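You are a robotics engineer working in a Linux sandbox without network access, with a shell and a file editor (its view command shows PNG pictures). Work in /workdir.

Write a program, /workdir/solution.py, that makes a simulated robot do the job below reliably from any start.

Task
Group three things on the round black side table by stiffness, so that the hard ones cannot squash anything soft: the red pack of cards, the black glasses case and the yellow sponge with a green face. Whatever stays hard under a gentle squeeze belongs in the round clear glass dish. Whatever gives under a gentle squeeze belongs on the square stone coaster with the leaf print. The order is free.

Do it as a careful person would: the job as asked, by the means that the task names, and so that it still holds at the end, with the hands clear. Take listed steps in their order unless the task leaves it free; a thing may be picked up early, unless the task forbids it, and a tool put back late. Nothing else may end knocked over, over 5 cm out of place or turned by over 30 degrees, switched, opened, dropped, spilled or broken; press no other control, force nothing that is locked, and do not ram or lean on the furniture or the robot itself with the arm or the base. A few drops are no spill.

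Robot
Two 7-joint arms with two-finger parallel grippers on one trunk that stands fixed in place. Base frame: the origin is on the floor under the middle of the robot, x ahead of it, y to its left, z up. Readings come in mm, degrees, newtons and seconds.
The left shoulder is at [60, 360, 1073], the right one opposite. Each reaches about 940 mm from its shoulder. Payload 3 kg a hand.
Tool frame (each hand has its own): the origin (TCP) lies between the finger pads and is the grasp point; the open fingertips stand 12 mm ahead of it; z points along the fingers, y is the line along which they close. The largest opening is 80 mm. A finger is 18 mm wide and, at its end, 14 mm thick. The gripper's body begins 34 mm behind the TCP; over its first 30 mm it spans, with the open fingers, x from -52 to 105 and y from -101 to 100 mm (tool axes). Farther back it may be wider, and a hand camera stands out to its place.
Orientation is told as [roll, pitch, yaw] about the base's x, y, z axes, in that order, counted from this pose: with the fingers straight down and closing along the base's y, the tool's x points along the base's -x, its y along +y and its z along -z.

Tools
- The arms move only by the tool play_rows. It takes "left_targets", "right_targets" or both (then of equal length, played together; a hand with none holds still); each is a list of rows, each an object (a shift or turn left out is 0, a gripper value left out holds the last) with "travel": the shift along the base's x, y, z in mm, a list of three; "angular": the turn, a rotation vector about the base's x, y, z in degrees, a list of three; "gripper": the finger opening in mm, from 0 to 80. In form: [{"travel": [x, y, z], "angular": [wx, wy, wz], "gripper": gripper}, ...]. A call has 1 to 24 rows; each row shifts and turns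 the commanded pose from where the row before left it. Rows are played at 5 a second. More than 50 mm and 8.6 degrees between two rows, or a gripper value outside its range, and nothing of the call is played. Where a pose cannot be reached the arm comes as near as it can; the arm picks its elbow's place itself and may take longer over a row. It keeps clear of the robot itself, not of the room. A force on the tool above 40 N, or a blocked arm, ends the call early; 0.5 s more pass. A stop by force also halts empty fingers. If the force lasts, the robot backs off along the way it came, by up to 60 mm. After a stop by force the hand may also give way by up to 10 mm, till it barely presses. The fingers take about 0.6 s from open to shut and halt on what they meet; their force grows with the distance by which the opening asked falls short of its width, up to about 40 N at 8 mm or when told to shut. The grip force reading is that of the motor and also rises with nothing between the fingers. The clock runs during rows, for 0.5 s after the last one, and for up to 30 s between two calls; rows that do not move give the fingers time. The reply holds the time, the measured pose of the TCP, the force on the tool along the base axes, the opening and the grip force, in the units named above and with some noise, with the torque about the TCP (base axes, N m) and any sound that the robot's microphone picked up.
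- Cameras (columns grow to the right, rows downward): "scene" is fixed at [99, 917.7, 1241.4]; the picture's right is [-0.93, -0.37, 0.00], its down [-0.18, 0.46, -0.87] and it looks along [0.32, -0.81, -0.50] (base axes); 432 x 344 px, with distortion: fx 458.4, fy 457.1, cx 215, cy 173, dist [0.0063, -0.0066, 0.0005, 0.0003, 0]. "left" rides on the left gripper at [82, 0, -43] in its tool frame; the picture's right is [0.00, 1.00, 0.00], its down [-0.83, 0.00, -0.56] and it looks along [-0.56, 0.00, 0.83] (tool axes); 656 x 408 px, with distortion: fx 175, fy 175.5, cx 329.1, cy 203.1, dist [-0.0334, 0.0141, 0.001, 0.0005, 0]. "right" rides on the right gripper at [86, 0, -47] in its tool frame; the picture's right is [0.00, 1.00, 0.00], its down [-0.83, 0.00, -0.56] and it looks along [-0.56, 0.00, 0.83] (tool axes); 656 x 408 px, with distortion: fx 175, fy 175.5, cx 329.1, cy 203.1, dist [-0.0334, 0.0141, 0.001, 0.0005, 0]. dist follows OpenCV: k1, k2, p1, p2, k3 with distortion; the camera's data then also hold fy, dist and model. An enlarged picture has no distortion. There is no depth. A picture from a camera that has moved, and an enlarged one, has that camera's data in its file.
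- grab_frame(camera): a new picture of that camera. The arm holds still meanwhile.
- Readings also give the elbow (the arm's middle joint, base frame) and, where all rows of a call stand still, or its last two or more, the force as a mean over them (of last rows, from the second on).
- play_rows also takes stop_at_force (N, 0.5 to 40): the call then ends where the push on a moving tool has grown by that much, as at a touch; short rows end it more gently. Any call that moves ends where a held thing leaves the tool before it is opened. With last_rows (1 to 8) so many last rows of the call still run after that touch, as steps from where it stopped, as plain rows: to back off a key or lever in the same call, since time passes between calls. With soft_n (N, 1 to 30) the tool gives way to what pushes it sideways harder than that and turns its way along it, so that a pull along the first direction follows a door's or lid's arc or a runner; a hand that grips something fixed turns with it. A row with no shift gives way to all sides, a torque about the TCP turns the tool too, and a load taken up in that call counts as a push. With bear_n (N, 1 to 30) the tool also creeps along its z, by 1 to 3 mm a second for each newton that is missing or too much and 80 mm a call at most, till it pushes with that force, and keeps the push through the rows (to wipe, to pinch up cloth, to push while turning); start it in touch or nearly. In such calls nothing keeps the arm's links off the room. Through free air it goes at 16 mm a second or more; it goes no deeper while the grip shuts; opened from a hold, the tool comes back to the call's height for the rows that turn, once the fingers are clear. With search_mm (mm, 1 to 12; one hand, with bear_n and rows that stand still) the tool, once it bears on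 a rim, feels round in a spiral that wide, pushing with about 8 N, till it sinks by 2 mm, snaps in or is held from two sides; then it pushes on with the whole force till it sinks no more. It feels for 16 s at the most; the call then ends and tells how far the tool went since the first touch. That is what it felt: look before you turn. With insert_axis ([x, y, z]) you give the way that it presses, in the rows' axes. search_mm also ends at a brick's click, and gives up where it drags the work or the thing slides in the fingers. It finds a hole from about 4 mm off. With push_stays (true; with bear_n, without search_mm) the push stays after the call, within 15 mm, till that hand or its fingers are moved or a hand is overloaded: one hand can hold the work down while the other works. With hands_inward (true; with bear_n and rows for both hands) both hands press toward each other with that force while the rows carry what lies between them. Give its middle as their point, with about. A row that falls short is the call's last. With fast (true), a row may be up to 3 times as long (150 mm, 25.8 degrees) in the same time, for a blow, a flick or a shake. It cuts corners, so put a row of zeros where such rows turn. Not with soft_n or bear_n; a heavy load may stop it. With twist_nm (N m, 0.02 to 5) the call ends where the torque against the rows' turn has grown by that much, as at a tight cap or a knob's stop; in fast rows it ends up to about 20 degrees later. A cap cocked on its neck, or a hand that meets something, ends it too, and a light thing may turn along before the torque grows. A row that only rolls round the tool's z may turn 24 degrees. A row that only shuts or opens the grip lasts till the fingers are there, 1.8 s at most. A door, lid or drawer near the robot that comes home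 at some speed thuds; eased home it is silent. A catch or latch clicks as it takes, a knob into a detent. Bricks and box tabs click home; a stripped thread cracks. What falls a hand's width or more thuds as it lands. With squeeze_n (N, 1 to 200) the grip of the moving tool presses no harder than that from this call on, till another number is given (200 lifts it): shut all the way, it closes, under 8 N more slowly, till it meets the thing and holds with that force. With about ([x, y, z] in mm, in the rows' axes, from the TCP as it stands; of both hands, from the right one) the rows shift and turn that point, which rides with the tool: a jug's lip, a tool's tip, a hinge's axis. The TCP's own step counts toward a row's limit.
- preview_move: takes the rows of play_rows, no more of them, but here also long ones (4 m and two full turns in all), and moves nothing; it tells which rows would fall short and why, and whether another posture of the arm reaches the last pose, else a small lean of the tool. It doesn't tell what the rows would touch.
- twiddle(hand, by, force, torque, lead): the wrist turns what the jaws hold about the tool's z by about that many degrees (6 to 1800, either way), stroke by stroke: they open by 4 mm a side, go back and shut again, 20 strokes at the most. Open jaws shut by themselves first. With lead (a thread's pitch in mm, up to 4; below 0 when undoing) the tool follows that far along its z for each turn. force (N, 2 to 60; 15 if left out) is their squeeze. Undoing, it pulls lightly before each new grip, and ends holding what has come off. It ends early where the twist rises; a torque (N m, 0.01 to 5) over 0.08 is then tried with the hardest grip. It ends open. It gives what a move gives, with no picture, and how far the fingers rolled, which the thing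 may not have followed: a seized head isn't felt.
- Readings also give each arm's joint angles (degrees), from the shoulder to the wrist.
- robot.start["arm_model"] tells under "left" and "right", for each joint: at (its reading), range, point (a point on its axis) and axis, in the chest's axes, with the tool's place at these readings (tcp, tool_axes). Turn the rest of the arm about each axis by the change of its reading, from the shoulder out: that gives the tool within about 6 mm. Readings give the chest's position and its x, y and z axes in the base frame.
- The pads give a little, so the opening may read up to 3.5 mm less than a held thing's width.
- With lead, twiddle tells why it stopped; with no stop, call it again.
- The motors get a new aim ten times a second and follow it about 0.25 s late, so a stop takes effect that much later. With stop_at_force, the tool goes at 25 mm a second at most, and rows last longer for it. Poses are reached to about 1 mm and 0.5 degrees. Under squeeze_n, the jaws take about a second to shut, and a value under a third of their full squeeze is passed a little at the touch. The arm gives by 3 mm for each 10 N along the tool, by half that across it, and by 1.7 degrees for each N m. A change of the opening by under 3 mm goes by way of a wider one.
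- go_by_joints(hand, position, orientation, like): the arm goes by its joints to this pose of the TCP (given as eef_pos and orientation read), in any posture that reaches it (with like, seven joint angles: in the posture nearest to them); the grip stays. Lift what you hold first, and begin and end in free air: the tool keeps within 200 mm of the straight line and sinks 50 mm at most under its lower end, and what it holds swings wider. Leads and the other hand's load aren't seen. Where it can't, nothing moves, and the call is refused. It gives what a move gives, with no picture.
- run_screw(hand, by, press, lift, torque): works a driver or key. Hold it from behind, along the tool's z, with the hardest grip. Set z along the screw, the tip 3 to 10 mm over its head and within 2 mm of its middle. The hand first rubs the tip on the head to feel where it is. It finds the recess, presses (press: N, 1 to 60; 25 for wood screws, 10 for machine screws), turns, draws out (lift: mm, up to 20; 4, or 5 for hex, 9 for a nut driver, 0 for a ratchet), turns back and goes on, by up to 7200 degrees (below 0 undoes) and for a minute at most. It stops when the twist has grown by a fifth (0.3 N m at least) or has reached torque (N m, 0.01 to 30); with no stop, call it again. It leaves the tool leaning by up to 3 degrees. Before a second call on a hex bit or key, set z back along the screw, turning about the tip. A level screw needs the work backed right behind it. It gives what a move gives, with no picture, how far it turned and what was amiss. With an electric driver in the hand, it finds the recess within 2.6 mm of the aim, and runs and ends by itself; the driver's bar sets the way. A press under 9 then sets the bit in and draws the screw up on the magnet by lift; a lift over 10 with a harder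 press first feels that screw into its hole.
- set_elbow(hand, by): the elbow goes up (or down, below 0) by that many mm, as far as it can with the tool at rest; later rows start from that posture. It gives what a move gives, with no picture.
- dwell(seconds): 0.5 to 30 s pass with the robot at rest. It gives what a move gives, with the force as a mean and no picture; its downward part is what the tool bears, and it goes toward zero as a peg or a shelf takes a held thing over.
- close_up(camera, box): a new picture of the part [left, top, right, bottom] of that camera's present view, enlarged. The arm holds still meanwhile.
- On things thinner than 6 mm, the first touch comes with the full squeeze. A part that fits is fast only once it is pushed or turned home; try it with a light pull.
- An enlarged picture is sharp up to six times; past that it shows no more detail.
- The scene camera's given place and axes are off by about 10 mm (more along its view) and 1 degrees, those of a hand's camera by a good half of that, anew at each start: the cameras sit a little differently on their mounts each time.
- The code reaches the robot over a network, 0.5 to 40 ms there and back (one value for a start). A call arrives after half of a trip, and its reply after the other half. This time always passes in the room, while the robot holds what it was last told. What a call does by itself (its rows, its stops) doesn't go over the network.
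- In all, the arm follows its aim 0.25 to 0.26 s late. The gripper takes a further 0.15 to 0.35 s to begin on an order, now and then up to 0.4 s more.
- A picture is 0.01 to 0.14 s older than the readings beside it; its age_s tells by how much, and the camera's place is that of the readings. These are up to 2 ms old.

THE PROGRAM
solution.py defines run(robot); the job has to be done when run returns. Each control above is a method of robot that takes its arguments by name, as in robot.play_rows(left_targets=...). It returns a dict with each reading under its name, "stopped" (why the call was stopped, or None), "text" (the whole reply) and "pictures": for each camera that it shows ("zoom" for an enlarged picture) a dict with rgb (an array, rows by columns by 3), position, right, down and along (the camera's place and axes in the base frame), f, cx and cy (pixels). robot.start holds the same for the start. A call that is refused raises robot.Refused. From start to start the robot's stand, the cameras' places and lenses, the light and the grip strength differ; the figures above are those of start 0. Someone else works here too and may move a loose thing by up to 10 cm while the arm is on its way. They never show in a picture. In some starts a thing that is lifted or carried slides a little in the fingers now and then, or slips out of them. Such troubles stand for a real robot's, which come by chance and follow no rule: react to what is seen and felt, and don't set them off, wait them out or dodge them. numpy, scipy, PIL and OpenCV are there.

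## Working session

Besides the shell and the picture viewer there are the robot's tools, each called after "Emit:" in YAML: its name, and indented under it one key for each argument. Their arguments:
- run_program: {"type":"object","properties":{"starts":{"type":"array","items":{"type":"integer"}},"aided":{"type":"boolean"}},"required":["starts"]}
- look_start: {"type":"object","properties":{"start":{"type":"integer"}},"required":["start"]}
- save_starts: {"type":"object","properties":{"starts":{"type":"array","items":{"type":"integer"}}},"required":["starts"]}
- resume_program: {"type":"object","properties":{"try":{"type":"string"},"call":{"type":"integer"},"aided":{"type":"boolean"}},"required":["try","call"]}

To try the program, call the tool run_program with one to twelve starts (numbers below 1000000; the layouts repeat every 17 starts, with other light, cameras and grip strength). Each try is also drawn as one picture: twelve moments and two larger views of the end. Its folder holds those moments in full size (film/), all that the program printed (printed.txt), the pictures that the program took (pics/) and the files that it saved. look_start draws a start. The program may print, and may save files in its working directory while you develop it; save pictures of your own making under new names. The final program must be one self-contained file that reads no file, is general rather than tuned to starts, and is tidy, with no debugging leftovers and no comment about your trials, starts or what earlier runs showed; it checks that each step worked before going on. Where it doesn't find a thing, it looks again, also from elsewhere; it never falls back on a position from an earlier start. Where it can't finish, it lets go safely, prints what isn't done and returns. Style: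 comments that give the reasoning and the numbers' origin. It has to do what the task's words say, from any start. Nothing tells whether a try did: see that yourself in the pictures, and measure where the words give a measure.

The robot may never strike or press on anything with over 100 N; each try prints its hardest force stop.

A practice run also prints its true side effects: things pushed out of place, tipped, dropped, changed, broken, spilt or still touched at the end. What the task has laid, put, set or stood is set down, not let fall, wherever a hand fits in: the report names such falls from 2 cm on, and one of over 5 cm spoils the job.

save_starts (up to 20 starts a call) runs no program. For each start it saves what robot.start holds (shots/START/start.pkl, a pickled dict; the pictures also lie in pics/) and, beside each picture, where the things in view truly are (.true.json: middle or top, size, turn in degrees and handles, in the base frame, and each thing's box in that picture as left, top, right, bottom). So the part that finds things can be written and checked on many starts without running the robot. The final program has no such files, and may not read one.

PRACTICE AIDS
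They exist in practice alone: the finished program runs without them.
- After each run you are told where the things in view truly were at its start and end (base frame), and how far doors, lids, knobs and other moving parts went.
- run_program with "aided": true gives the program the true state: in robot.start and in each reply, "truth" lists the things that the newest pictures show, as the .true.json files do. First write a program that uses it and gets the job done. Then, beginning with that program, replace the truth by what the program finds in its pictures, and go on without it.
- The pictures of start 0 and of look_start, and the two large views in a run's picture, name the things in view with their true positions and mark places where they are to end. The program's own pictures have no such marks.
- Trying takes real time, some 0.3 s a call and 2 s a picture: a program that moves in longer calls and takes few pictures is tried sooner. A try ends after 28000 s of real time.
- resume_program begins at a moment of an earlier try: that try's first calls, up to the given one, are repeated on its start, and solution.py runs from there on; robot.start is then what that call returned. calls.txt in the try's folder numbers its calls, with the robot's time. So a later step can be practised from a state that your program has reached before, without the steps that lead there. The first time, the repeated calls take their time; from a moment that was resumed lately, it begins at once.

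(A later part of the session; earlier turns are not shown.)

```bash
cd /workdir && cat p2_scene.py && cat dev_tail.py inject.py ed.py sh.sh
```

```text
# ------------------------------------------------- what stands on the table

# How far a fit may stray from its guess: along, across and up; in roll, pitch and yaw.
FREE = {CARDS: (30, 30, 20, 30, 30, 30), SPONGE: (30, 30, 20, 30, 30, 30),
        CASE: (10, 10, 10, 15, 8, 8)}
SLIDING = (15, 15, 0.01, 0.01, 0.01, 15)
SLIDING_OR_RISING = (15, 15, 8, 0.01, 0.01, 15)
# Clutter bears out some of any outline, more of it by edges than by colour.
LEAST_SUPPORT = {CARDS: 0.35, SPONGE: 0.35, CASE: 0.5, DISH: 0.5, COASTER: 0.5}
SURE_SUPPORT = {CARDS: 0.7, SPONGE: 0.7, CASE: 0.8, DISH: 0.7, COASTER: 0.7}


def tops(body, points):
    """The height of the body's top over each of the points; minus infinity beside it."""
    if body.name == DISH:
        return body.bottom() + np.interp(level_distance(points, body.centre),
                                         DISH_RADII, DISH_HEIGHTS, right=-np.inf)
    faces = ConvexHull(body.skin()).equations
    slopes = np.where(abs(faces[:, 2]) < 1e-6, 1e-6, faces[:, 2])
    limits = -(points[:, :2] @ faces[:, :2].T + faces[:, 3]) / slopes
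    top = limits[:, slopes > 0].min(1)
    return np.where(top >= limits[:, slopes < 0].max(1), top, -np.inf)


class Relief:
    """The heights of the table and the bodies on it, each widened by so many cells."""

    def __init__(self, middle, bodies, margin):
        points = grid(middle, TABLE_RADIUS + 150)
        self.origin = points[0, 0, :2]
        heights = points[..., 2].copy()
        for body in bodies:
            corners = body.corners()
            near = ((points > corners.min(0) - BOW_OUT)
                    & (points < corners.max(0) + BOW_OUT))[..., :2].all(-1)
            heights[near] = np.maximum(heights[near], tops(body, points[near]))
        self.heights = cv2.dilate(heights, disc(margin))

    def clearance(self, points):
        """How far a set of points (the last axis but one) could sink before it touches."""
        cells = ((points[..., :2] - self.origin) / CELL).round().astype(int)
        cells = np.clip(cells, 0, len(self.heights) - 1)
        return (points[..., 2] - self.heights[cells[..., 1], cells[..., 0]]).min(-1)


class Scene:
    """The middle of the table top, and each body as it was last seen."""

    def __init__(self, views, middle):
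        self.middle, self.bodies, self.missing = np.array(middle), {}, []
        # The coloured things are found at any height. The lower of them tells the table's
        # well enough to find the rest, and the median of all five tells it to a mm or two.
        for names, pick in (((CARDS, SPONGE), min), ((CASE, DISH, COASTER), np.median)):
            for name in names:
                body = self.search(name, views, FREE.get(name, SLIDING_OR_RISING), [])
                if body.support >= LEAST_SUPPORT[name]:
                    self.bodies[name] = body
            if self.bodies:
                self.middle[2] = pick([body.bottom() for body in self.bodies.values()])
        if len(self.bodies) == 5:
            corners = np.vstack([body.corners() for body in self.bodies.values()])
            self.middle[:2] = cv2.minEnclosingCircle(corners[:, :2].astype(np.float32))[0]
        for name in self.bodies.keys() & {DISH, COASTER}:
            self.bodies[name].centre[2] += self.middle[2] - self.bodies[name].bottom()
        self.update(views)

    def relief(self, without=None, margin=1):
        return Relief(self.middle, [body for name, body in self.bodies.items()
                                    if name != without], margin)

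    def search(self, name, views, spread, hiders):
        """The best fit of the body anywhere on the table. Its last pose is tried first."""
        def best_of(guesses):
            return max((fit(guess, views, spread, hiders) for guess in guesses),
                       key=lambda body: body.support)

        plain, free = [], []
        if name in self.bodies:
            plain = [fit(self.bodies[name], views, SLIDING, hiders)]
            free = [best_of([self.bodies[name]])]
        if all(body.support < SURE_SUPPORT[name] for body in plain + free):
            guesses = colour_guesses if name in (CARDS, SPONGE) else outline_guesses
            free.append(best_of(guesses(name, views, self.middle)))
        if name == CASE:  # it is so round that a fit finds its roll only from nearby
            case = max(free, key=lambda body: body.support)
            free = [best_of(replace(case, axes=case.axes @ turn([roll, 0, 0]))
                            for roll in range(-60, 91, 30))]
        return plainest(plain + free)

    def update(self, views):
        """Find every body anew. One that the views don't show is listed as missing."""
        found, hiders = {}, {}
        for name in (CASE, SPONGE, CARDS, COASTER, DISH):  # the tall things hide the low ones
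            hiders[name] = [found[other] for other in THINGS if other in found]
            body = self.search(name, views, FREE.get(name, SLIDING), hiders[name])
            if body.support >= LEAST_SUPPORT[name]:
                found[name] = body
        self.bodies.update(found)
        self.missing = [name for name in hiders if name not in found]
        for name in found.keys() & THINGS:
            self.bodies[name] = self.laid_flat(found[name], views, hiders[name])
        if CASE in found:
            self.bodies[CASE] = turned_to_bow(self.bodies[CASE], views)

    def laid_flat(self, body, views, hiders):
        """Outlines tell height and tilt less well than the rule that things lie on something:
        take the body as resting level, if the views bear that out about as well."""
        level = replace(body, axes=swing(body.upright(), UP) @ body.axes)
        drop = self.relief(body.name, 0).clearance(level.skin())
        if body.tilt() > 25 or abs(drop) > 12:
            return body
        level = replace(level, centre=level.centre - drop * UP)
        return plainest([fit(level, views, SLIDING, hiders), body])

    def lies_in(self, name, place):
        """Whether the thing is borne by the dish or the coaster."""
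        thing, holder = self.bodies[name], self.bodies[place]
        if place == DISH:
            return (level_distance(thing.centre, holder.centre) < DISH_RADII[0] + 5
                    and thing.bottom() < holder.centre[2] - 5)
        # With its middle 25 mm off, half the coaster's half width, two thirds are still on it.
        return abs((thing.centre - holder.centre) @ holder.axes)[:2].max() < 25

    def lies_well(self, name, place):
        """Whether it is flat on the middle of the coaster, or down within the dish's rim."""
        thing, holder = self.bodies[name], self.bodies[place]
        if place == DISH:
            return (thing.centre[2] < holder.centre[2] + 1
                    and level_distance(thing.corners(), holder.centre).max() < DISH_RADIUS + 3)
        return level_distance(thing.centre, holder.centre) < 15 and thing.tilt() < 20

    def leaves_room(self, name):
        """Whether the thing keeps to one half of the dish, give or take 10 mm:
        a rounded thing beside it overhangs it by that much."""
        offsets = self.bodies[name].corners() - self.bodies[DISH].centre
        return (offsets @ heading(np.arange(0, 360, 10)).T).min(0).max() > -10

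    def is_covered(self, name):
        """Whether another thing lies on it."""
        thing = self.bodies[name]
        return any(other.centre[2] > thing.centre[2] + 8
                   and np.isfinite(tops(thing, other.skin())).mean() > 0.2
                   for other in self.bodies.values()
                   if other.name in THINGS and other is not thing)


# ------------------------------------------------ where the hand should go

DOWN = np.diag([-1.0, 1.0, -1.0])  # the tool's axes at an orientation of zero
WIDEST = 80.0
# How far over a thing's middle the TCP goes. The fingertips, 12 mm ahead, then stop 3 mm
# above the table at the cards, and 9 mm at the thicker two.
GRASP_RISE = {CARDS: 6, SPONGE: 4, CASE: 1}
SLIDING_GAP = 30.0  # two fingertips this far apart steer a thing as they slide it


@dataclass
class Pose:
    """A pose of the TCP. The columns of axes are the tool's x, y and z."""
    position: np.ndarray
    axes: np.ndarray

    def moved(self, shift):
        return Pose(self.position + shift, self.axes)

    def at_height(self, height):
        return self.moved((height - self.position[2]) * UP)

    def carrying(self, hold):
        """Where a body that is given in the tool's axes would be."""
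        return replace(hold, centre=self.position + self.axes @ hold.centre,
                       axes=self.axes @ hold.axes)

    def differs_from(self, other):
        """The distance to another pose, with a degree counted as a mm."""
        return (np.linalg.norm(self.position - other.position)
                + np.linalg.norm(turn_between(self.axes, other.axes)))


@dataclass
class Grasp:
    """A sound grasp has room for the open fingers, and gets their tips under the thing's middle."""
    arm: "Arm"
    pose: Pose
    width: float
    sound: bool


def cheapest(options):
    """Of pairs of a cost and a plan, the plan that costs least; None if there is no feasible one."""
    cost, plan = min(options, default=(np.inf, None), key=lambda option: option[0])
    return plan if cost < np.inf else None


def hand_points(opening):
    """Points on the fingers, which thicken toward their roots, and under the gripper's
    body and its camera, in the tool's axes."""
    fingers = [(x, side * (opening / 2 + share * (14 + (12 - z) / 4)), z)
               for x in (-9, 0, 9) for side in (-1, 1) for share in (0, 0.5, 1)
               for z in (12, 0, -12, -24)]
    body = [(x, y, -34) for x in range(-52, 106, 13) for y in range(-100, 101, 10)
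            if abs(x) < 40 or abs(y) <= 60]
    return np.array(fingers + body, float)


def square_grasps(thing):
    """For each way to close on two opposite faces from above: the tool's axes square to the
    thing, its width between the pads, how far the middle of that width is off its centre along
    the tool's y, and its half height along the fingers."""
    for across in (1, 2):  # all three things are too long to be taken end to end
        if abs(thing.axes[2, across]) > 0.75:
            continue
        width, aside = SIZE[thing.name][across], 0.0
        if thing.name == CASE and across == 1:
            # Aim 1 mm further toward the bow: a finger that lands on it rolls the case over,
            # while one that lands on the other, round side only nudges it.
            width, aside = width + BOW_OUT, BOW_OUT / 2 + 1
        along = max({0, 1, 2} - {across}, key=lambda axis: abs(thing.axes[2, axis]))
        z = -thing.axes[:, along] * np.sign(thing.axes[2, along])
        for sign in (1, -1):
            y = sign * thing.axes[:, across]
            yield (np.column_stack([np.cross(y, z), y, z]), width, sign * aside,
                   SIZE[thing.name][along] / 2)


def plan_grasp(scene, name, arms, failed):
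    """The best grasp, or None if no arm can get at it. It should be sound, square, central
    and deep, and unlike those that have failed."""
    thing, relief, hand = scene.bodies[name], scene.relief(name), hand_points(WIDEST)
    # The round case is gripped as well at any roll, but only below its widest line.
    roll_cost = 0.1 if name == CASE else 0.3
    options = []
    for square, width, aside, half_height in square_grasps(thing):
        # A finger may pass as near as 3 mm to the thing, to keep off what lies beside it.
        spare = np.clip((WIDEST - width) / 2 - 3, 0, 8)
        shifts, sides, shallows = np.array(list(itertools.product(
            (0, -10, 10, -20, 20), {0, -spare, spare}, (0, 2, 4, 7, 10)))).T
        # A tall thing must stay clear of the gripper's body, 34 mm behind the TCP.
        rises = max(GRASP_RISE[name], half_height - 26) + shallows
        for roll, pitch in itertools.product(range(-25, 26, 5), range(-30, 31, 10)):
            axes = square @ turn([roll, pitch, 0])
            lean = np.degrees(np.arccos(min(1.0, -axes[2, 2])))
            if lean > 40:
                continue
            positions = (thing.centre + np.outer(shifts, square[:, 0])
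                         + np.outer(aside + sides, axes[:, 1]) - np.outer(rises, axes[:, 2]))
            room = np.minimum(relief.clearance(positions[:, None] + hand @ axes.T),
                              34 + (thing.corners() @ axes[:, 2]).min() - positions @ axes[:, 2])
            # On a flat-sided thing a roll lifts one pad; it should keep 8 mm of the side.
            lifted = 0 if name == CASE else width / 2 * np.sin(np.radians(abs(roll)))
            sound = (room > -1) & (shallows <= 4) & (half_height + 12 - rises - lifted >= 8)
            costs = (roll_cost * abs(roll) + 0.1 * (abs(pitch) + lean + abs(shifts))
                     + 0.3 * abs(sides) + 0.6 * shallows + 2 * np.maximum(0, 2 - room) + 20 * ~sound)
            for arm in arms:
                totals = np.where(room > -8, costs + arm.strain(positions, axes), np.inf)
                options += [(totals[i], Grasp(arm, Pose(positions[i], axes), width, sound[i]))
                            for i in np.argsort(totals)[:10] if totals[i] < np.inf]
    # The hand turned half round is the same grasp, so failures count for both.
    failed = failed + [Pose(pose.position, pose.axes * (-1, -1, 1)) for pose in failed]
    options = [(cost + sum(max(0, 10 - grasp.pose.differs_from(pose) / 2) for pose in failed), grasp)
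               for cost, grasp in sorted(options, key=lambda option: option[0])[:400]]
    return cheapest(options)


def free_spot(scene, name):
    """The shift and the turn that would slide the thing to where the fingers fit round it,
    or None."""
    thing, others, hand = scene.bodies[name], scene.relief(name), hand_points(WIDEST + 8)
    # However it lies now, it will end on its broad face, on the table or on the dish's floor.
    broad_face = thing.axes[:, 2] * np.sign(thing.axes[2, 2])
    level = replace(thing, axes=swing(broad_face, UP) @ thing.axes)
    drop = (scene.middle[2] + DISH_HEIGHTS[0] * scene.lies_in(name, DISH) - level.bottom()) * UP

    def slid(shift, angle):
        return Body(name, level.centre + drop + shift, turn(angle * UP) @ level.axes)

    def overlap(body):
        return (others.clearance(body.skin()[:, None]) < -4).mean()

    options, overlap_now = [], overlap(slid(0, 0))
    for way, length, angle in itertools.product(range(0, 360, 15), (25, 40, 55, 70, 90),
                                                (0, -20, 20, -40, 40)):
        shift = length * heading(way)
        end = slid(shift, angle)
        off_middle = level_distance(end.centre, scene.middle)
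        # It may end as near to the table's edge as things lay at first. On the way it must not
        # get further in among the others, and at the end only a corner may brush them.
        if (off_middle > TABLE_RADIUS - 60 or overlap(end) > 0.02
                or overlap(slid(shift / 3, angle / 3)) > overlap_now + 0.01):
            continue
        room = max(others.clearance(end.centre + 6 * UP + aside * square[:, 1] + hand @ square.T)
                   for square, _, aside, _ in square_grasps(end))
        if room > 0 or broad_face[2] < 0.9:  # for a thing that leans it is gain enough to lie flat
            cost = length + off_middle + abs(angle) / 2 + 2000 * overlap(end) + 100 * (room <= 0)
            options.append((cost, (shift, turn(angle * UP))))
    return cheapest(options)


def plan_slide(scene, name, arms):
    """How to slide the thing to a free spot by two fingertips on its top:
    (arm, pose at the touch, pose at the end), or None."""
    thing, others, spot = scene.bodies[name], scene.relief(name), free_spot(scene, name)
    if spot is None:
        return None
    shift, twist = spot
    position = thing.centre + (tops(thing, thing.centre[None])[0] + 12 - thing.centre[2]) * UP
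    if abs(thing.axes[2, 2]) < 0.85:  # the pads would skid down so steep a face: take its top edge
        skin = thing.skin()
        position = skin[skin[:, 2] > skin[:, 2].max() - 4].mean(0) + 14 * UP
    lengthwise, options = thing.axes[:, int(abs(thing.axes[2, 0]) > 0.7)], []
    for y, pitch in itertools.product((lengthwise, -lengthwise), (0, -10, 10, -20, 20, -30, 30)):
        x = normalised(np.cross(y, -UP))
        touch = Pose(position, np.column_stack([x, y, np.cross(x, y)]) @ turn([0, pitch, 0]))
        ends = (touch, Pose(position + shift, twist @ touch.axes))
        if all(others.clearance(pose.position + hand_points(SLIDING_GAP) @ pose.axes.T) > -1
               for pose in ends):
            for arm in arms:
                strain = max(arm.strain(pose.position[None], pose.axes)[0] for pose in ends)
                # The wrist must get from the one to the other without passing its stop.
                if np.ptp([arm.yaw(pose.position, pose.axes) for pose in ends]) < 90:
                    options.append((0.1 * abs(pitch) + strain, (arm, *ends)))
    return cheapest(options)


def plan_release(scene, hold, place, arm, opening, leave_room):
    """The pose at which the held thing would come to rest on the place, or None."""
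    holder, relief, hand = scene.bodies[place], scene.relief(hold.name), hand_points(opening)
    held = Pose(np.zeros(3), DOWN).carrying(hold)
    flat = swing(held.upright(), UP) @ DOWN
    if place == COASTER:
        yaws, rolls, offsets = bearing(holder.axes[:, 0]) + np.arange(0, 360, 90), [0], np.zeros(1)
    else:
        # Two things fit side by side, each across the radius and leaning with the wall.
        yaws, rolls, offsets = range(0, 360, 10), range(-16, 17, 4), np.arange(-44.0, 45, 2)
    options = []
    for yaw, roll in itertools.product(yaws, rolls):
        axes = turn(yaw * UP) @ turn([roll, 0, 0]) @ flat
        centres = holder.centre + np.outer(offsets, heading(yaw + 90))
        skin = SKIN[hold.name] @ (axes @ hold.axes).T
        centres -= np.outer(relief.clearance(centres[:, None] + skin), UP)
        positions = centres - axes @ hold.centre
        room = relief.clearance(positions[:, None] + hand @ axes.T)
        wrist_turn = arm.yaw(positions[0], axes) - arm.yaw(arm.aim.position, arm.aim.axes)
        costs = (centres[:, 2] + 0.1 * abs(roll) + 0.7 * np.maximum(0, -room)
                 + arm.strain(positions, axes) + 0.02 * abs(wrist_turn))
        if leave_room:
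            # It slides some 6 mm back down the wall when it is let go.
            costs += 2 * abs(abs(offsets) - SIZE[hold.name][1] / 2 - 5)
        options.append((costs.min(), Pose(positions[costs.argmin()], axes)))
    return cheapest(options)


# ======================= DEV ONLY =======================
import pickle as _pk, time as _time, traceback as _tb
_dbg = open('dbg.txt', 'w', buffering=1)
_print = print
def dbg(*a): _print(*a, file=_dbg)
def print(*a): dbg('PRINT', *a); (None if str(a[0]).startswith(('Done', )) or ' mm at ' in str(a[0]) else _print(*a))
np.set_printoptions(linewidth=200, suppress=True, precision=1)
_LOG, _T, _J, _TAG = [], {}, [], ['']
class _Proxy:
    def __init__(s, r): s.r = r; s.start = r.start; s.Refused = r.Refused; s.note(r.start); s.fill()
    def fill(s):
        for c in ('left', 'right', 'scene'):
            if c not in s.start['pictures']: s.start['pictures'][c] = s.r.grab_frame(camera=c)['pictures'][c]
    def note(s, o):
        for t in o.get('truth', []):
            if t['name'] in (CARDS, CASE, SPONGE, DISH, COASTER): _T[t['name']] = t
    def __getattr__(s, n):
        def f(**k):
            o = getattr(s.r, n)(**k); s.note(o)
            _LOG.append((n, _TAG[0], k, o))
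            if n == 'play_rows':
                h = 'left' if 'left_targets' in k else 'right'
                dbg(' ', len(_LOG), _TAG[0], h[0], np.array(o[h + '_eef_pos']), np.array(o[h + '_orientation']).round(), 'gap', o[h + '_finger_gap'], 'F', o[h + '_contact_force'], 't', o['t'], k.get('squeeze_n', ''), (o['stopped'] or '')[:90])
            return o
        return f
def _show(b):
    t = _T.get(b.name); s = f"    {b.name} {b.centre} yaw {bearing(b.axes[:,0]):.0f} tilt {b.tilt():.0f} sup {b.support:.2f}"
    if t: s += f"  ERR {b.centre - t['centre'] - (22 * UP if b.name == DISH else 0)} true yaw {t.get('yaw')} tilt {t.get('tilt')}"
    return s
def _wrap(cls, n, after=None, tag=False):
    f = getattr(cls, n)
    def g(s, *a, **k):
        if tag: _TAG[0] = n + (' ' + a[0] if a and isinstance(a[0], str) else '')
        t0 = _time.process_time(); r = f(s, *a, **k)
        if after: after(s, a, r, _time.process_time() - t0)
        return r
    setattr(cls, n, g)
def _upd(s, a, r, dt):
    dbg('UPDATE', len(a[0]), 'views; middle', s.middle, 'missing', s.missing, 'cpu', round(dt, 1))
    for b in s.bodies.values(): dbg(_show(b))
_wrap(Scene, 'update', _upd)
for _n in ('survey', 'look_over', 'squeeze', 'transport', 'set_down', 'withdraw', 'let_go', 'slide_clear'): _wrap(Job, _n, tag=True)
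_wrap(Job, 'approach', lambda s, a, r, dt: dbg('GRASP', r.pose.position, r.sound, _show(s.scene.bodies[a[0]])), True)
_wrap(Job, 'check_place', lambda s, a, r, dt: dbg('PLACE', r, _show(s.scene.bodies[a[0]])), True)
_wrap(Job, 'set_down', lambda s, a, r, dt: dbg('TOUCH early', (s.arm.pose.position[2] - a[0].position[2]).round(1), 'planned', a[0].position))
#INJECT
_run = run
def run(robot):
    try: _run(_Proxy(robot))
    except Exception: dbg(_tb.format_exc()); raise
    finally: _pk.dump((robot.start, _LOG), open('log.pkl', 'wb'))
_rng = [None]
def _r(job):
    if _rng[0] is None: _rng[0] = np.random.default_rng(int(job.robot.start['pictures']['left']['rgb'].sum()))
    return _rng[0]
_ct, _n = Job.carry_to, [0]
def _carry(s, goal, **o):
    r = _r(s); a = s.arm
    if o.get('step') == 20 and level_distance(goal.position, a.aim.position) > 30 and _n[0] < 3 and r.random() < DROP and a.gap > 55:
        _n[0] += 1; f = r.uniform(0.1, .9)
        a.go(Pose(a.aim.position + f * (goal.position - a.aim.position), turn(f * turn_between(a.aim.axes, goal.axes)) @ a.aim.axes), step=20)
        dbg('INJECT drop at', round(f, 2)); a.grip(80, 1.5); a.go(a.aim.moved(30 * UP)); a.grip(0, .4, squeeze_n=25); raise Setback('test drop')
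    return _ct(s, goal, **o)
Job.carry_to = _carry
_mv, _m = Job.move, [0]
def _move(s, name):
    r = _r(s)
    if _m[0] < 2 and r.random() < SHIFT:
        _m[0] += 1; n = r.choice([name, name, COASTER if name == SPONGE else DISH]); b = s.scene.bodies[n]; d = r.uniform(10, 100) * heading(r.uniform(0, 360))
        s.scene.bodies[n] = replace(b, centre=b.centre + d, axes=turn(r.uniform(-20, 20) * UP) @ b.axes); dbg('INJECT shift', n, d)
    return _mv(s, name)
Job.move = _move
DROP, SHIFT = 0.6, 0.15
def edit(f,pairs):
    s=open(f).read()
    for a,b in pairs:
        if isinstance(a,tuple):
            i=s.index(a[0]); j=s.index(a[1],i); s=s[:i]+b+s[j:]
        else:
            assert s.count(a)==1,(s.count(a),a); s=s.replace(a,b)
    open(f,'w').write(s)
#!/bin/sh
# sh.sh RUN [from-pattern]: condensed log
awk -v p="${2:-UPDATE}" '$0~p{f=1} f' runs/$1/dbg.txt | grep -v -e " look_over " -e " survey " -e "coaster \[" -e " withdraw " -e UPDATE -e " let_go " -e "${3:-zzz}" | sed 's/stopped in row \([0-9]*\) ([a-z]* hand): /STOP /; s/glasses case/case/; s/pack of cards/cards/; s/  */ /g; s/ t [0-9.]*//' | cut -c1-135
```

```bash
cd /workdir && cat p1_vision.py
```

```text
import itertools
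from dataclasses import dataclass, replace

import cv2
import numpy as np
from scipy.linalg import block_diag
from scipy.ndimage import gaussian_filter1d
from scipy.sparse import coo_matrix
from scipy.sparse.csgraph import connected_components
from scipy.spatial import ConvexHull
from scipy.spatial.transform import Rotation

# ---------------------------------------------------------------- the things
# Lengths are in mm, angles in degrees and forces in N throughout.

UP = np.array([0.0, 0.0, 1.0])
CARDS, CASE, SPONGE = "pack of cards", "glasses case", "sponge"
DISH, COASTER = "glass dish", "stone coaster"
THINGS = (SPONGE, CARDS, CASE)

# Length, width and height of each thing, and the radii of its rounded edges.
SIZE = {CARDS: (93, 66.5, 18.5), SPONGE: (95, 65, 34), CASE: (161, 62, 40),
        COASTER: (100, 100, 9.5)}
ROUNDING = {CARDS: (2, 2, 0.5), SPONGE: (4, 4, 4), CASE: (31, 27, 18.5), COASTER: (1, 1, 1)}
# A thin rigid bow stands out from one long side of the case. This is its middle line,
# in the case's axes; to the fingers it makes the case 10.5 mm wider.
BOW = np.array([[x, 40 - x * x / 250, 5.7] for x in range(-42, 43, 3)])
BOW_OUT = 10.5
TABLE_RADIUS = 215.0
# The dish's inside, as heights over the table at these radii: a flat floor, then the wall.
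DISH_RADII = (64, 71, 79, 87, 95, 103, 105)
DISH_HEIGHTS = (6.5, 11.5, 17, 26.5, 37, 44, 44)
DISH_RADIUS, RIM_HEIGHT = DISH_RADII[-1], DISH_HEIGHTS[-1]


def heading(degrees):
    """The level unit vector at this angle from the base's x."""
    angle = np.radians(degrees)
    return np.stack([np.cos(angle), np.sin(angle), 0 * angle], -1)


def bearing(vector):
    return float(np.degrees(np.arctan2(vector[1], vector[0])))


def turn(rotation_vector):
    return Rotation.from_rotvec(rotation_vector, degrees=True).as_matrix()


def turn_between(start, end):
    return Rotation.from_matrix(end @ start.T).as_rotvec(degrees=True)


def normalised(vectors):
    return vectors / (np.linalg.norm(vectors, axis=-1, keepdims=True) + 1e-12)


def level_distance(a, b):
    return np.linalg.norm((np.asarray(a) - b)[..., :2], axis=-1)


def swing(start, end):
    """The least turn that takes one unit vector to the other."""
    axis = np.cross(start, end)
    return turn(normalised(axis) * np.degrees(np.arctan2(np.linalg.norm(axis), start @ end)))


def rounded_box(name):
    """Points some 6 mm apart all over the thing's surface, in its own axes."""
    half, radii = np.array(SIZE[name]) / 2, np.array(ROUNDING[name])
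    box = np.array(list(itertools.product(*[np.linspace(-h, h, int(h / 3) + 2) for h in half])))
    box = box[np.isclose(abs(box), half).any(1)]
    core = np.clip(box, radii - half, half - radii)
    return core + radii * normalised((box - core) / radii)


# The corners make a thing's outline, and the dish is seen by its rim.
# The skin is all that can touch something else.
SKIN = {name: rounded_box(name) for name in SIZE}
CORNERS = {name: skin[ConvexHull(skin).vertices] for name, skin in SKIN.items()}
CORNERS[DISH] = DISH_RADIUS * heading(np.arange(0, 360, 5))
SKIN[CASE] = np.vstack([SKIN[CASE], BOW])


@dataclass
class Body:
    """Where a thing is. The columns of axes are its length, width and height."""
    name: str
    centre: np.ndarray
    axes: np.ndarray
    support: float = 0.0  # the share of its outline that the pictures bore out

    def corners(self):
        return self.centre + CORNERS[self.name] @ self.axes.T

    def skin(self):
        return self.centre + SKIN[self.name] @ self.axes.T

    def bottom(self):
        return self.corners()[:, 2].min() - (RIM_HEIGHT if self.name == DISH else 0)

    def upright(self):
        """The normal of the face that is most nearly on top."""
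        axis = self.axes[:, abs(self.axes[2]).argmax()]
        return axis * np.sign(axis[2])

    def tilt(self):
        return np.degrees(np.arccos(min(1.0, self.upright()[2])))


# ------------------------------------------------------------------ pictures

class View:
    """A picture with its camera; mount is the correction of the camera's given pose."""

    def __init__(self, picture, camera, mount=np.zeros(6)):
        self.camera = camera
        self.rgb = np.ascontiguousarray(picture["rgb"])
        self.lens = np.array([[picture["f"], 0, picture["cx"]],
                              [0, picture.get("fy", picture["f"]), picture["cy"]], [0, 0, 1]])
        if picture.get("dist") is not None:
            self.rgb = cv2.undistort(self.rgb, self.lens, np.array(picture["dist"], float))
        self.given_position = np.array(picture["position"], float)
        self.given_axes = Rotation.from_matrix(
            np.column_stack([picture["right"], picture["down"], picture["along"]])).as_matrix()
        self.correct(mount)
        smooth = cv2.GaussianBlur(self.rgb.astype(np.float32) / 255, (0, 0), 0.7)
        self.masks = colour_masks(smooth)
        # In logarithms an edge is as strong in dim light as in bright light;
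        # the offset keeps the grain of the darkest parts down.
        self.tones = np.log(smooth + 0.06)

    def correct(self, mount):
        """Shift (first three) and turn (last three) the camera in its own axes."""
        self.position = self.given_position + self.given_axes @ mount[:3]
        self.axes = self.given_axes @ turn(mount[3:])

    def project(self, points):
        seen = (points - self.position) @ self.axes @ self.lens.T
        return seen[..., :2] / np.maximum(seen[..., 2:], 1.0)

    def rays(self, pixels):
        lifted = np.concatenate([pixels, np.ones_like(pixels[..., :1])], -1)
        return normalised(lifted @ np.linalg.inv(self.lens).T @ self.axes.T)

    def shows(self, pixels):
        height, width = self.rgb.shape[:2]
        return ((pixels > 2) & (pixels < [width - 3, height - 3])).all(-1)

    def sample(self, image, pixels):
        return cv2.remap(image, pixels.astype(np.float32), None, cv2.INTER_LINEAR,
                         borderMode=cv2.BORDER_REPLICATE)


def colour_masks(rgb):
    hue, saturation, value = cv2.split(cv2.cvtColor(rgb, cv2.COLOR_RGB2HSV))
    chroma = saturation * value
    # The wooden floor has a hue of 20 to 30 degrees: red ends below it and yellow begins above.
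    # Glare pales the red.
    red = (((hue < 12) | (hue > 345)) & (chroma > 0.13)
           & (saturation > np.interp(value, (0.6, 0.95), (0.5, 0.3))))
    green = (hue > 65) & (hue < 158) & (saturation > 0.27) & (chroma > 0.075)
    # In bright light the yellow pales and its hue rises. The coaster's cream does the same,
    # but has under half the saturation.
    yellow = ((hue > 39) & (hue <= 65) & (chroma > 0.14)
              & (saturation > np.interp(hue, (39, 58), (0.44, 0.25))))
    pale = (value > 0.5) & (saturation < 0.4) & ~yellow
    return {CARDS: red.astype(np.float32), SPONGE: (green | yellow).astype(np.float32),
            COASTER: pale.astype(np.float32)}


def triangulate(views, pixels, weights):
    """The points nearest to the rays through pixels[point, view], and their misses in pixels."""
    rays = np.stack([view.rays(pixels[:, i]) for i, view in enumerate(views)], 1)
    origins = np.array([view.position for view in views])
    across = (np.eye(3) - rays[..., None] * rays[..., None, :]) * weights[..., None, None]
    points = np.linalg.solve(across.sum(1) + 1e-9 * np.eye(3),
                             (across @ origins[..., None]).sum(1))[..., 0]
    return points, np.stack([view.project(points) - pixels[:, i]
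                             for i, view in enumerate(views)], 1)


def match_features(views):
    """Spots that several views show: their pixels[spot, view], and 1 where a view has one."""
    sift = cv2.SIFT_create(1500, contrastThreshold=0.02, enable_precise_upscale=True)
    spots, looks = [], []
    for view in views:
        grey = cv2.cvtColor(view.rgb, cv2.COLOR_RGB2GRAY) / 255
        keys, descriptors = sift.detectAndCompute((255 * grey ** 0.6).astype(np.uint8), None)
        spots.append(np.array([key.pt for key in keys]).reshape(-1, 2))
        looks.append(descriptors)
    first = np.cumsum([0] + [len(s) for s in spots])
    links = [np.zeros((0, 2), int)]
    for i, j in itertools.combinations(range(len(views)), 2):
        if min(len(spots[i]), len(spots[j])) < 2:
            continue
        pairs = np.array([(best.queryIdx, best.trainIdx)
                          for best, second in cv2.BFMatcher().knnMatch(looks[i], looks[j], k=2)
                          if best.distance < 0.75 * second.distance], int).reshape(-1, 2)
        pixels = np.stack([spots[i][pairs[:, 0]], spots[j][pairs[:, 1]]], 1)
        points, misses = triangulate([views[i], views[j]], pixels, np.ones(pairs.shape))
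        # The mounts' errors explain a miss of up to 10 pixels; a spot lies
        # under the cameras and not far under the floor.
        sound = ((np.linalg.norm(misses, axis=2).max(1) < 10) & (points[:, 2] > -300)
                 & (points[:, 2] < min(views[i].position[2], views[j].position[2]) - 80))
        links.append(pairs[sound] + [first[i], first[j]])
    links = np.vstack(links)
    graph = coo_matrix((np.ones(len(links)), links.T), shape=(first[-1], first[-1]))
    count, labels = connected_components(graph, directed=False)
    pixels, seen = np.zeros((count, len(views), 2)), np.zeros((count, len(views)))
    for i in range(len(views)):
        own = labels[first[i]:first[i + 1]]
        pixels[own, i] = spots[i]
        np.add.at(seen[:, i], own, 1)
    seen = (seen == 1).astype(float)
    shared = seen.sum(1) >= 2
    return pixels[shared], seen[shared]


def calibrate(views):
    """Bundle adjustment: correct the views till they agree, and give each camera's mount."""
    pixels, seen = match_features(views)
    # The mounts are off by some 5 mm, more along the view, and 0.6 degrees. The arm adds
    # an error of its own to each view, under the 1 mm to which it reaches a pose.
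    spread = np.concatenate([np.tile([4, 4, 8, 0.6, 0.6, 0.6], 2),
                             np.tile([0.8, 0.8, 0.8, 0.15, 0.15, 0.15], len(views))])

    def misses_for(unknowns, weights):
        parts = unknowns.reshape(-1, 6)
        for view, own in zip(views, parts[2:]):
            view.correct(parts[int(view.camera == "right")] + own)
        return triangulate(views, pixels, weights)

    def trust_in(points, misses, tolerance):
        """A spot counts less the farther it misses, and not at all right before a lens."""
        depths = np.stack([(points - view.position) @ view.axes[:, 2] for view in views], 1)
        sound = ((depths > 80) | (seen == 0)).all(1, keepdims=True)
        return seen * sound / (1 + (misses ** 2).sum(2) / tolerance ** 2) ** 2, depths

    unknowns, weights = np.zeros(len(spread)), seen
    focal_lengths = np.array([view.lens[0, 0] for view in views])
    # The miss that still counts shrinks step by step, which sheds the false matches.
    for tolerance in (8, 8, 6, 6, 4, 3, 2, 2, 1, 1, 0.7, 0.7, 0.5, 0.5, 0.5):
        trust, depths = trust_in(*misses_for(unknowns, weights), tolerance)
        weights = (trust + 1e-6 * seen) * (focal_lengths / np.maximum(depths, 80)) ** 2
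        points, misses = misses_for(unknowns, weights)
        trust = np.minimum(trust, trust_in(points, misses, tolerance)[0])
        scale = np.sqrt(trust)[..., None] / max(0.3, tolerance / 3)  # 0.3 pixels is the grain
        error = (misses * scale).ravel()
        slopes = np.stack([((misses_for(unknowns + 1e-3 * step, weights)[1] * scale).ravel()
                            - error) / 1e-3 for step in np.eye(len(unknowns))], 1)
        unknowns = unknowns - np.linalg.solve(slopes.T @ slopes + np.diag(spread ** -2.0),
                                              slopes.T @ error + unknowns / spread ** 2)
    misses_for(unknowns, weights)
    return {"left": unknowns[:6], "right": unknowns[6:12]}


# ---------------------------------------------------------- fitting outlines

def silhouette(body, view):
    """The edges of the body's outline: both ends, and the outward normal of the
    plane through each edge and the camera."""
    points = body.corners()
    starts = points[cv2.convexHull(view.project(points).astype(np.float32),
                                   returnPoints=False).ravel()]
    ends = np.roll(starts, -1, 0)
    normals = normalised(np.cross(starts - view.position, ends - view.position))
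    return starts, ends, -normals * np.sign(normals @ (body.centre - view.position))[:, None]


def outline(body, view, spacing=3.0):
    """Evenly spread points of the body's outline, with their outward normals."""
    starts, ends, normals = silhouette(body, view)
    lengths = np.linalg.norm(np.cross(ends - starts, normalised(starts - view.position)), axis=1)
    run = np.concatenate([[0], np.cumsum(lengths)])
    places = np.arange(0, run[-1], spacing)
    edge = np.searchsorted(run, places, "right") - 1
    share = (places - run[edge]) / lengths[edge]
    return starts[edge] + share[:, None] * (ends - starts)[edge], normals[edge]


def outside_by(body, view, rays):
    """How far the rays pass outside the body's outline, and how that changes with its pose."""
    starts, ends, normals = silhouette(body, view)
    angles = rays @ normals.T
    edge = angles.argmax(1)
    along = np.cross((ends - starts)[edge], rays)
    share = -(np.cross(starts[edge] - view.position, rays) * along).sum(1) / (
        (along ** 2).sum(1) + 1e-9)
    nearest = starts[edge] + np.clip(share, 0, 1)[:, None] * (ends - starts)[edge]
    slopes = np.hstack([normals[edge], np.radians(np.cross(nearest - body.centre, normals[edge]))])
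    return angles.max(1) * np.linalg.norm(nearest - view.position, axis=1), slopes


def in_sight(view, rays, hiders):
    """Which of the rays pass clear of the bodies that lie in front."""
    clear = np.ones(len(rays), bool)
    for hider in hiders:
        clear &= outside_by(hider, view, rays)[0] > 3
    return clear


def visible_length(body, view, hiders):
    """How many points of the body's outline the view can show. It counts as a quarter
    of them at the least, so that a glimpse is no proof."""
    points = outline(body, view)[0]
    shown = view.shows(view.project(points))
    shown &= in_sight(view, normalised(points - view.position), hiders)
    return max(shown.sum(), len(points) / 4)


def fit_step(body, guess, marks, spread, tolerance):
    """Move the body's outline toward the marks, each (view, rays, weights). spread says how
    far it may be expected to be from the guess: along, across and up; in roll, pitch and yaw."""
    level = block_diag(*[turn(bearing(guess.axes[:, 0]) * UP)] * 2)
    matrix = level @ np.diag(np.array(spread, float) ** -2) @ level.T
    pull = matrix @ np.concatenate([guess.centre - body.centre,
                                    turn_between(body.axes, guess.axes)])
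    for view, rays, weights in marks:
        distance, slopes = outside_by(body, view, rays)
        # Neighbouring marks err together: it takes about five to tell one thing.
        trust = 0.2 * weights / (1 + (distance / tolerance) ** 2) ** 2
        matrix += slopes.T @ (slopes * trust[:, None])
        pull += slopes.T @ (trust * distance)
    step = np.linalg.solve(matrix, pull)
    return replace(body, centre=body.centre + step[:3], axes=turn(step[3:]) @ body.axes)


def edge_marks(body, view, reach, hiders):
    """For each point of the body's outline, the clearest edge within reach of it."""
    points, normals = outline(body, view)
    step = 0.4
    offsets = np.arange(-reach - 2, reach + 2, step)
    pixels = view.project(points[:, None] + offsets[:, None] * normals[:, None])
    # Smoothing along the outline keeps the edges that run with it.
    profile = gaussian_filter1d(view.sample(view.tones, pixels), 1.5, axis=0, mode="wrap")
    slope = gaussian_filter1d(profile, 0.6 / step, axis=1, order=1) / step
    if body.name == COASTER:
        # Only a fall from pale stone counts, not the edge of what lies on it.
        inside = view.sample(view.masks[COASTER], view.project(
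            points[:, None] + (offsets[:, None] - 2) * normals[:, None]))
        strength = np.maximum(0, -slope.mean(2)) * inside / 2
    else:
        strength = np.sqrt((slope ** 2).mean(2))
    # A step of 5 % per mm is a clear edge; a stronger one should not count for much more.
    strength = strength / (strength + 0.05) * view.shows(pixels)
    peaks = (strength >= np.roll(strength, 1, 1)) & (strength >= np.roll(strength, -1, 1))
    best = (strength * peaks * np.exp(-0.5 * (offsets / reach) ** 2)).argmax(1)
    rows = np.arange(len(points))
    rays = view.rays(pixels[rows, best])
    return view, rays, np.clip(strength[rows, best] * 3 - 0.5, 0, 1) * in_sight(view, rays, hiders)


def fit_edges(guess, views, spread, hiders):
    """Fit the thing's outline to the edges near the guess."""
    body = guess
    for reach in (6, 5, 4, 3, 2, 2):
        marks = [edge_marks(body, view, reach, hiders) for view in views]
        for _ in range(3):
            body = fit_step(body, guess, marks, spread, reach / 2)
    near = sum(weights @ (abs(outside_by(body, view, rays)[0]) < 1.5)
               for view, rays, weights in marks)
    return replace(body, support=near / sum(visible_length(body, view, hiders) for view in views))


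def disc(radius):
    return cv2.getStructuringElement(cv2.MORPH_ELLIPSE, (2 * radius + 1, 2 * radius + 1))


def borders_of(mask):
    return cv2.findContours(mask, cv2.RETR_EXTERNAL, cv2.CHAIN_APPROX_NONE)[0]


def colour_marks(name, view, near, hiders):
    """The border of the patch of the thing's colour that lies at the point near."""
    pixels_per_mm = view.lens[0, 0] / np.linalg.norm(near - view.position)
    # Closing bridges the print on the cards. Opening takes off lines under 5 mm,
    # like the coaster's green ring, and specks of reflection.
    bridge = disc(int(1.5 * pixels_per_mm) + 1 if name == CARDS else 1)
    mask = cv2.morphologyEx(view.masks[name].astype(np.uint8), cv2.MORPH_CLOSE, bridge)
    cv2.drawContours(mask, borders_of(mask), -1, 1, cv2.FILLED)
    mask = cv2.morphologyEx(mask, cv2.MORPH_OPEN, disc(int(2.5 * pixels_per_mm) + 1))
    spot = tuple(map(float, view.project(near)))
    borders = [border for border in borders_of(mask)
               if cv2.pointPolygonTest(border, spot, True) > -30 * pixels_per_mm]
    if not borders:
        return None
    border = max(borders, key=cv2.contourArea)[::max(1, round(3 * pixels_per_mm)), 0].astype(float)
    rays = view.rays(border)
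    rays = rays[view.shows(border) & in_sight(view, rays, hiders)]
    return (view, rays, np.ones(len(rays))) if len(rays) > 10 else None


def fit_colour(guess, views, spread, hiders):
    """Fit the thing's outline to that of the patch of its colour near the guess."""
    marks = [colour_marks(guess.name, view, guess.centre, hiders) for view in views]
    marks = [mark for mark in marks if mark is not None]
    if not marks:
        return replace(guess, support=0.0)
    body = guess
    for tolerance in (20, 12, 8, 5, 4, 3, 2, 2, 1.5):
        body = fit_step(body, guess, marks, spread, tolerance)
    near = sum(np.exp(-0.5 * (outside_by(body, view, rays)[0] / 1.5) ** 2).sum()
               for view, rays, _ in marks)
    return replace(body, support=near / max(
        sum(len(rays) for _, rays, _ in marks),
        sum(visible_length(body, view, hiders) for view in views)))


def fit(guess, views, spread, hiders=()):
    """The cards and the sponge stand out by their colours. The black case on the black
    table, the clear dish and the pale coaster are told better by their edges."""
    method = fit_colour if guess.name in (CARDS, SPONGE) else fit_edges
    return method(guess, views, spread, hiders)


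def turned_to_bow(case, views):
    """The case's outline is the same four ways round: take the one that puts its bow where the
    views show a thin line, brighter or darker than what lies 2.5 mm to either side."""
    def evidence(axes):
        points, total = case.centre + BOW @ axes.T, 0.0
        for view in views:
            rays = normalised(points - view.position)
            across = normalised(np.cross(np.gradient(points, axis=0), rays))
            offsets = np.linspace(-5, 5, 13)[:, None]  # three steps make 2.5 mm
            pixels = view.project(points[:, None] + offsets * across[:, None])
            tones = view.sample(view.tones, pixels).mean(2)
            before, on, after = tones[:, :-6], tones[:, 3:-3], tones[:, 6:]
            line = np.maximum(on - np.maximum(before, after), np.minimum(before, after) - on)
            hidden = (outside_by(case, view, rays)[0] < 0) & (rays @ axes[:, 1] > 0)
            shown = view.shows(pixels[:, 6]) & ~hidden
            # Grain alone scores up to 0.3; less than that speaks against a bow in plain sight.
            total += (shown @ (np.tanh(line / 0.05) - 0.3)).max()
        return total

    ways = [case.axes * signs for signs in ((1, 1, 1), (-1, -1, 1), (1, -1, -1), (-1, 1, -1))]
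    return replace(case, axes=max(ways, key=evidence))


def plainest(fits):
    """Of fits listed from the plainest explanation on, the first that is about the best."""
    best = max(body.support for body in fits)
    return next(body for body in fits if body.support > best - 0.07)


# ------------------------------------------------------- searching the table

CELL = 2.0  # the grain of the maps of the table


def grid(middle, half, cell=CELL):
    """The points of a level square round the middle, in rows of y and columns of x."""
    steps = np.arange(-half, half + cell / 2, cell)
    x, y = np.meshgrid(steps, steps)
    return middle + np.dstack([x, y, 0 * x])


class Map:
    """What the views show at the points of a level grid, seen from above."""

    def __init__(self, views, points):
        self.views, self.points = views, points
        self.pixels = [view.project(points) for view in views]
        self.shown = [view.shows(pixels) for view, pixels in zip(views, self.pixels)]

    def colour(self, name):
        """The share of the views in which each cell has the thing's colour."""
        return sum(view.sample(view.masks[name], pixels) * shown for view, pixels, shown
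                   in zip(self.views, self.pixels, self.shown)) / len(self.views)

    def edges(self):
        """The edges' directions as doubled angles: an edge that lies in this plane adds
        up over the views, whichever side is the brighter, while clutter cancels."""
        total = 0
        for view, pixels, shown in zip(self.views, self.pixels, self.shown):
            tones = cv2.GaussianBlur(view.sample(view.tones, pixels), (0, 0), 0.6)
            slope = (np.gradient(tones, axis=1) + 1j * np.gradient(tones, axis=0)) / CELL
            total = total + shown * (slope ** 2).mean(2) / ((abs(slope) ** 2).mean(2) + 0.025 ** 2)
        return total / len(self.views)


def correlate(image, stencil):
    return cv2.filter2D(image.astype(np.float32), -1, stencil.astype(np.float32),
                        borderType=cv2.BORDER_CONSTANT)


def stencils(name, axes):
    """The thing's footprint, and its outline as doubled angles, each with a sum of 1."""
    corners = (CORNERS[name] @ axes.T)[:, :2] / CELL
    half = int(abs(corners).max()) + 5
    area = np.zeros((2 * half + 1, 2 * half + 1), np.uint8)
    hull = cv2.convexHull(((corners + half) * 16).round().astype(np.int32))
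    cv2.fillConvexPoly(area, hull, 255, cv2.LINE_8, 4)
    area = cv2.GaussianBlur(area / 255, (0, 0), 1.3)
    slope = np.gradient(area, axis=1) + 1j * np.gradient(area, axis=0)
    return area / area.sum(), slope ** 2 / (abs(slope) ** 2).sum()


def outline_matches(name, views, middle, rises, yaws, roll=0):
    """The poses at these heights over the table, with these yaws and this roll, whose outlines
    best match the edges: the best one first, and no two alike."""
    found = []
    for rise in rises:
        plane = Map(views, grid(middle + rise * UP, TABLE_RADIUS + 90))
        edges = plane.edges()
        cards, sponge, coaster = (plane.colour(other) for other in (CARDS, SPONGE, COASTER))
        for yaw in yaws:
            axes = turn(yaw * UP) @ turn([roll, 0, 0])
            area, border = stencils(name, axes)
            score = correlate(edges.real, border.real) + correlate(edges.imag, border.imag)
            if name == CASE:  # it is dark all over, but for a streak of glare
                score -= correlate(cards + sponge + 0.5 * coaster, area)
            elif name == COASTER:  # it is pale, where the sponge doesn't cover it
                score += correlate(coaster + 0.5 * sponge, area)
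            score[level_distance(plane.points, middle) > TABLE_RADIUS] = -np.inf
            best = np.unravel_index(score.argmax(), score.shape)
            found.append((score[best], Body(name, plane.points[best], axes)))
    matches = []
    for _, body in sorted(found, key=lambda pair: -pair[0]):
        if all(np.linalg.norm(body.centre - other.centre) > 10
               or abs(body.axes[:, 0] @ other.axes[:, 0]) < 0.98 for other in matches):
            matches.append(body)
    return matches


def outline_guesses(name, views, middle):
    """Poses to try for the dish, the coaster or the case."""
    if name == DISH:
        return outline_matches(name, views, middle, [RIM_HEIGHT], [0])
    if name == COASTER:
        return outline_matches(name, views, middle, [SIZE[name][2] / 2], range(0, 90, 5))[:1]
    # The case may lie on the table, in the dish or on another thing, and it rolls:
    # from above it is then narrower, whichever way it has rolled.
    return [replace(body, axes=body.axes @ turn([more, 0, 0]) @ turn([0, pitch, 0]))
            for roll, mores in ((0, (0,)), (45, (0, 90)), (90, (0,)))
            for body in outline_matches(name, views, middle, (20, 35, 50, 65),
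                                        range(0, 180, 5), roll)[:4]
            for more in mores for pitch in (0, 15, -15)]


def colour_guesses(name, views, middle):
    """Poses to try at the biggest patch of the thing's colour: flat, on a side and on end."""
    spots = []
    for rise in (-10, 10, 25, 40, 55):
        plane = Map(views, grid(middle + rise * UP, TABLE_RADIUS + 60))
        score = cv2.GaussianBlur(plane.colour(name) ** 2, (0, 0), 20 / CELL)
        best = np.unravel_index(score.argmax(), score.shape)
        spots.append((score[best], plane.points[best]))
    centre = max(spots, key=lambda pair: pair[0])[1]
    return [Body(name, centre, turn(yaw * UP) @ turn(attitude))
            for attitude in ((0, 0, 0), (40, 0, 0), (-40, 0, 0), (90, 0, 0), (0, 90, 0))
            for yaw in range(0, 180, 45)]


def rough_places(views):
    """Where the views agree on red and on green at one height, anywhere within the arms'
    reach: the rough places of the cards and the sponge, or None."""
    cell, layers = 8, []
    for height in range(300, 900, 10):
        plane = Map(views, grid(np.array([600.0, 0, height]), 480, cell))
        spots = []
        for name in (CARDS, SPONGE):
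            # One view alone proves nothing: count the pairs of views that agree.
            votes = plane.colour(name) * len(views)
            score = cv2.GaussianBlur(votes * np.maximum(0, votes - 1) / 2, (0, 0), 20 / cell)
            best = np.unravel_index(score.argmax(), score.shape)
            spots.append((score[best], plane.points[best]))
        (red, cards), (green, sponge) = spots
        if min(red, green) > 0.4 and level_distance(cards, sponge) < 2 * TABLE_RADIUS:
            layers.append((red * green, cards, sponge))
    return max(layers, key=lambda layer: layer[0])[1:] if layers else None
```

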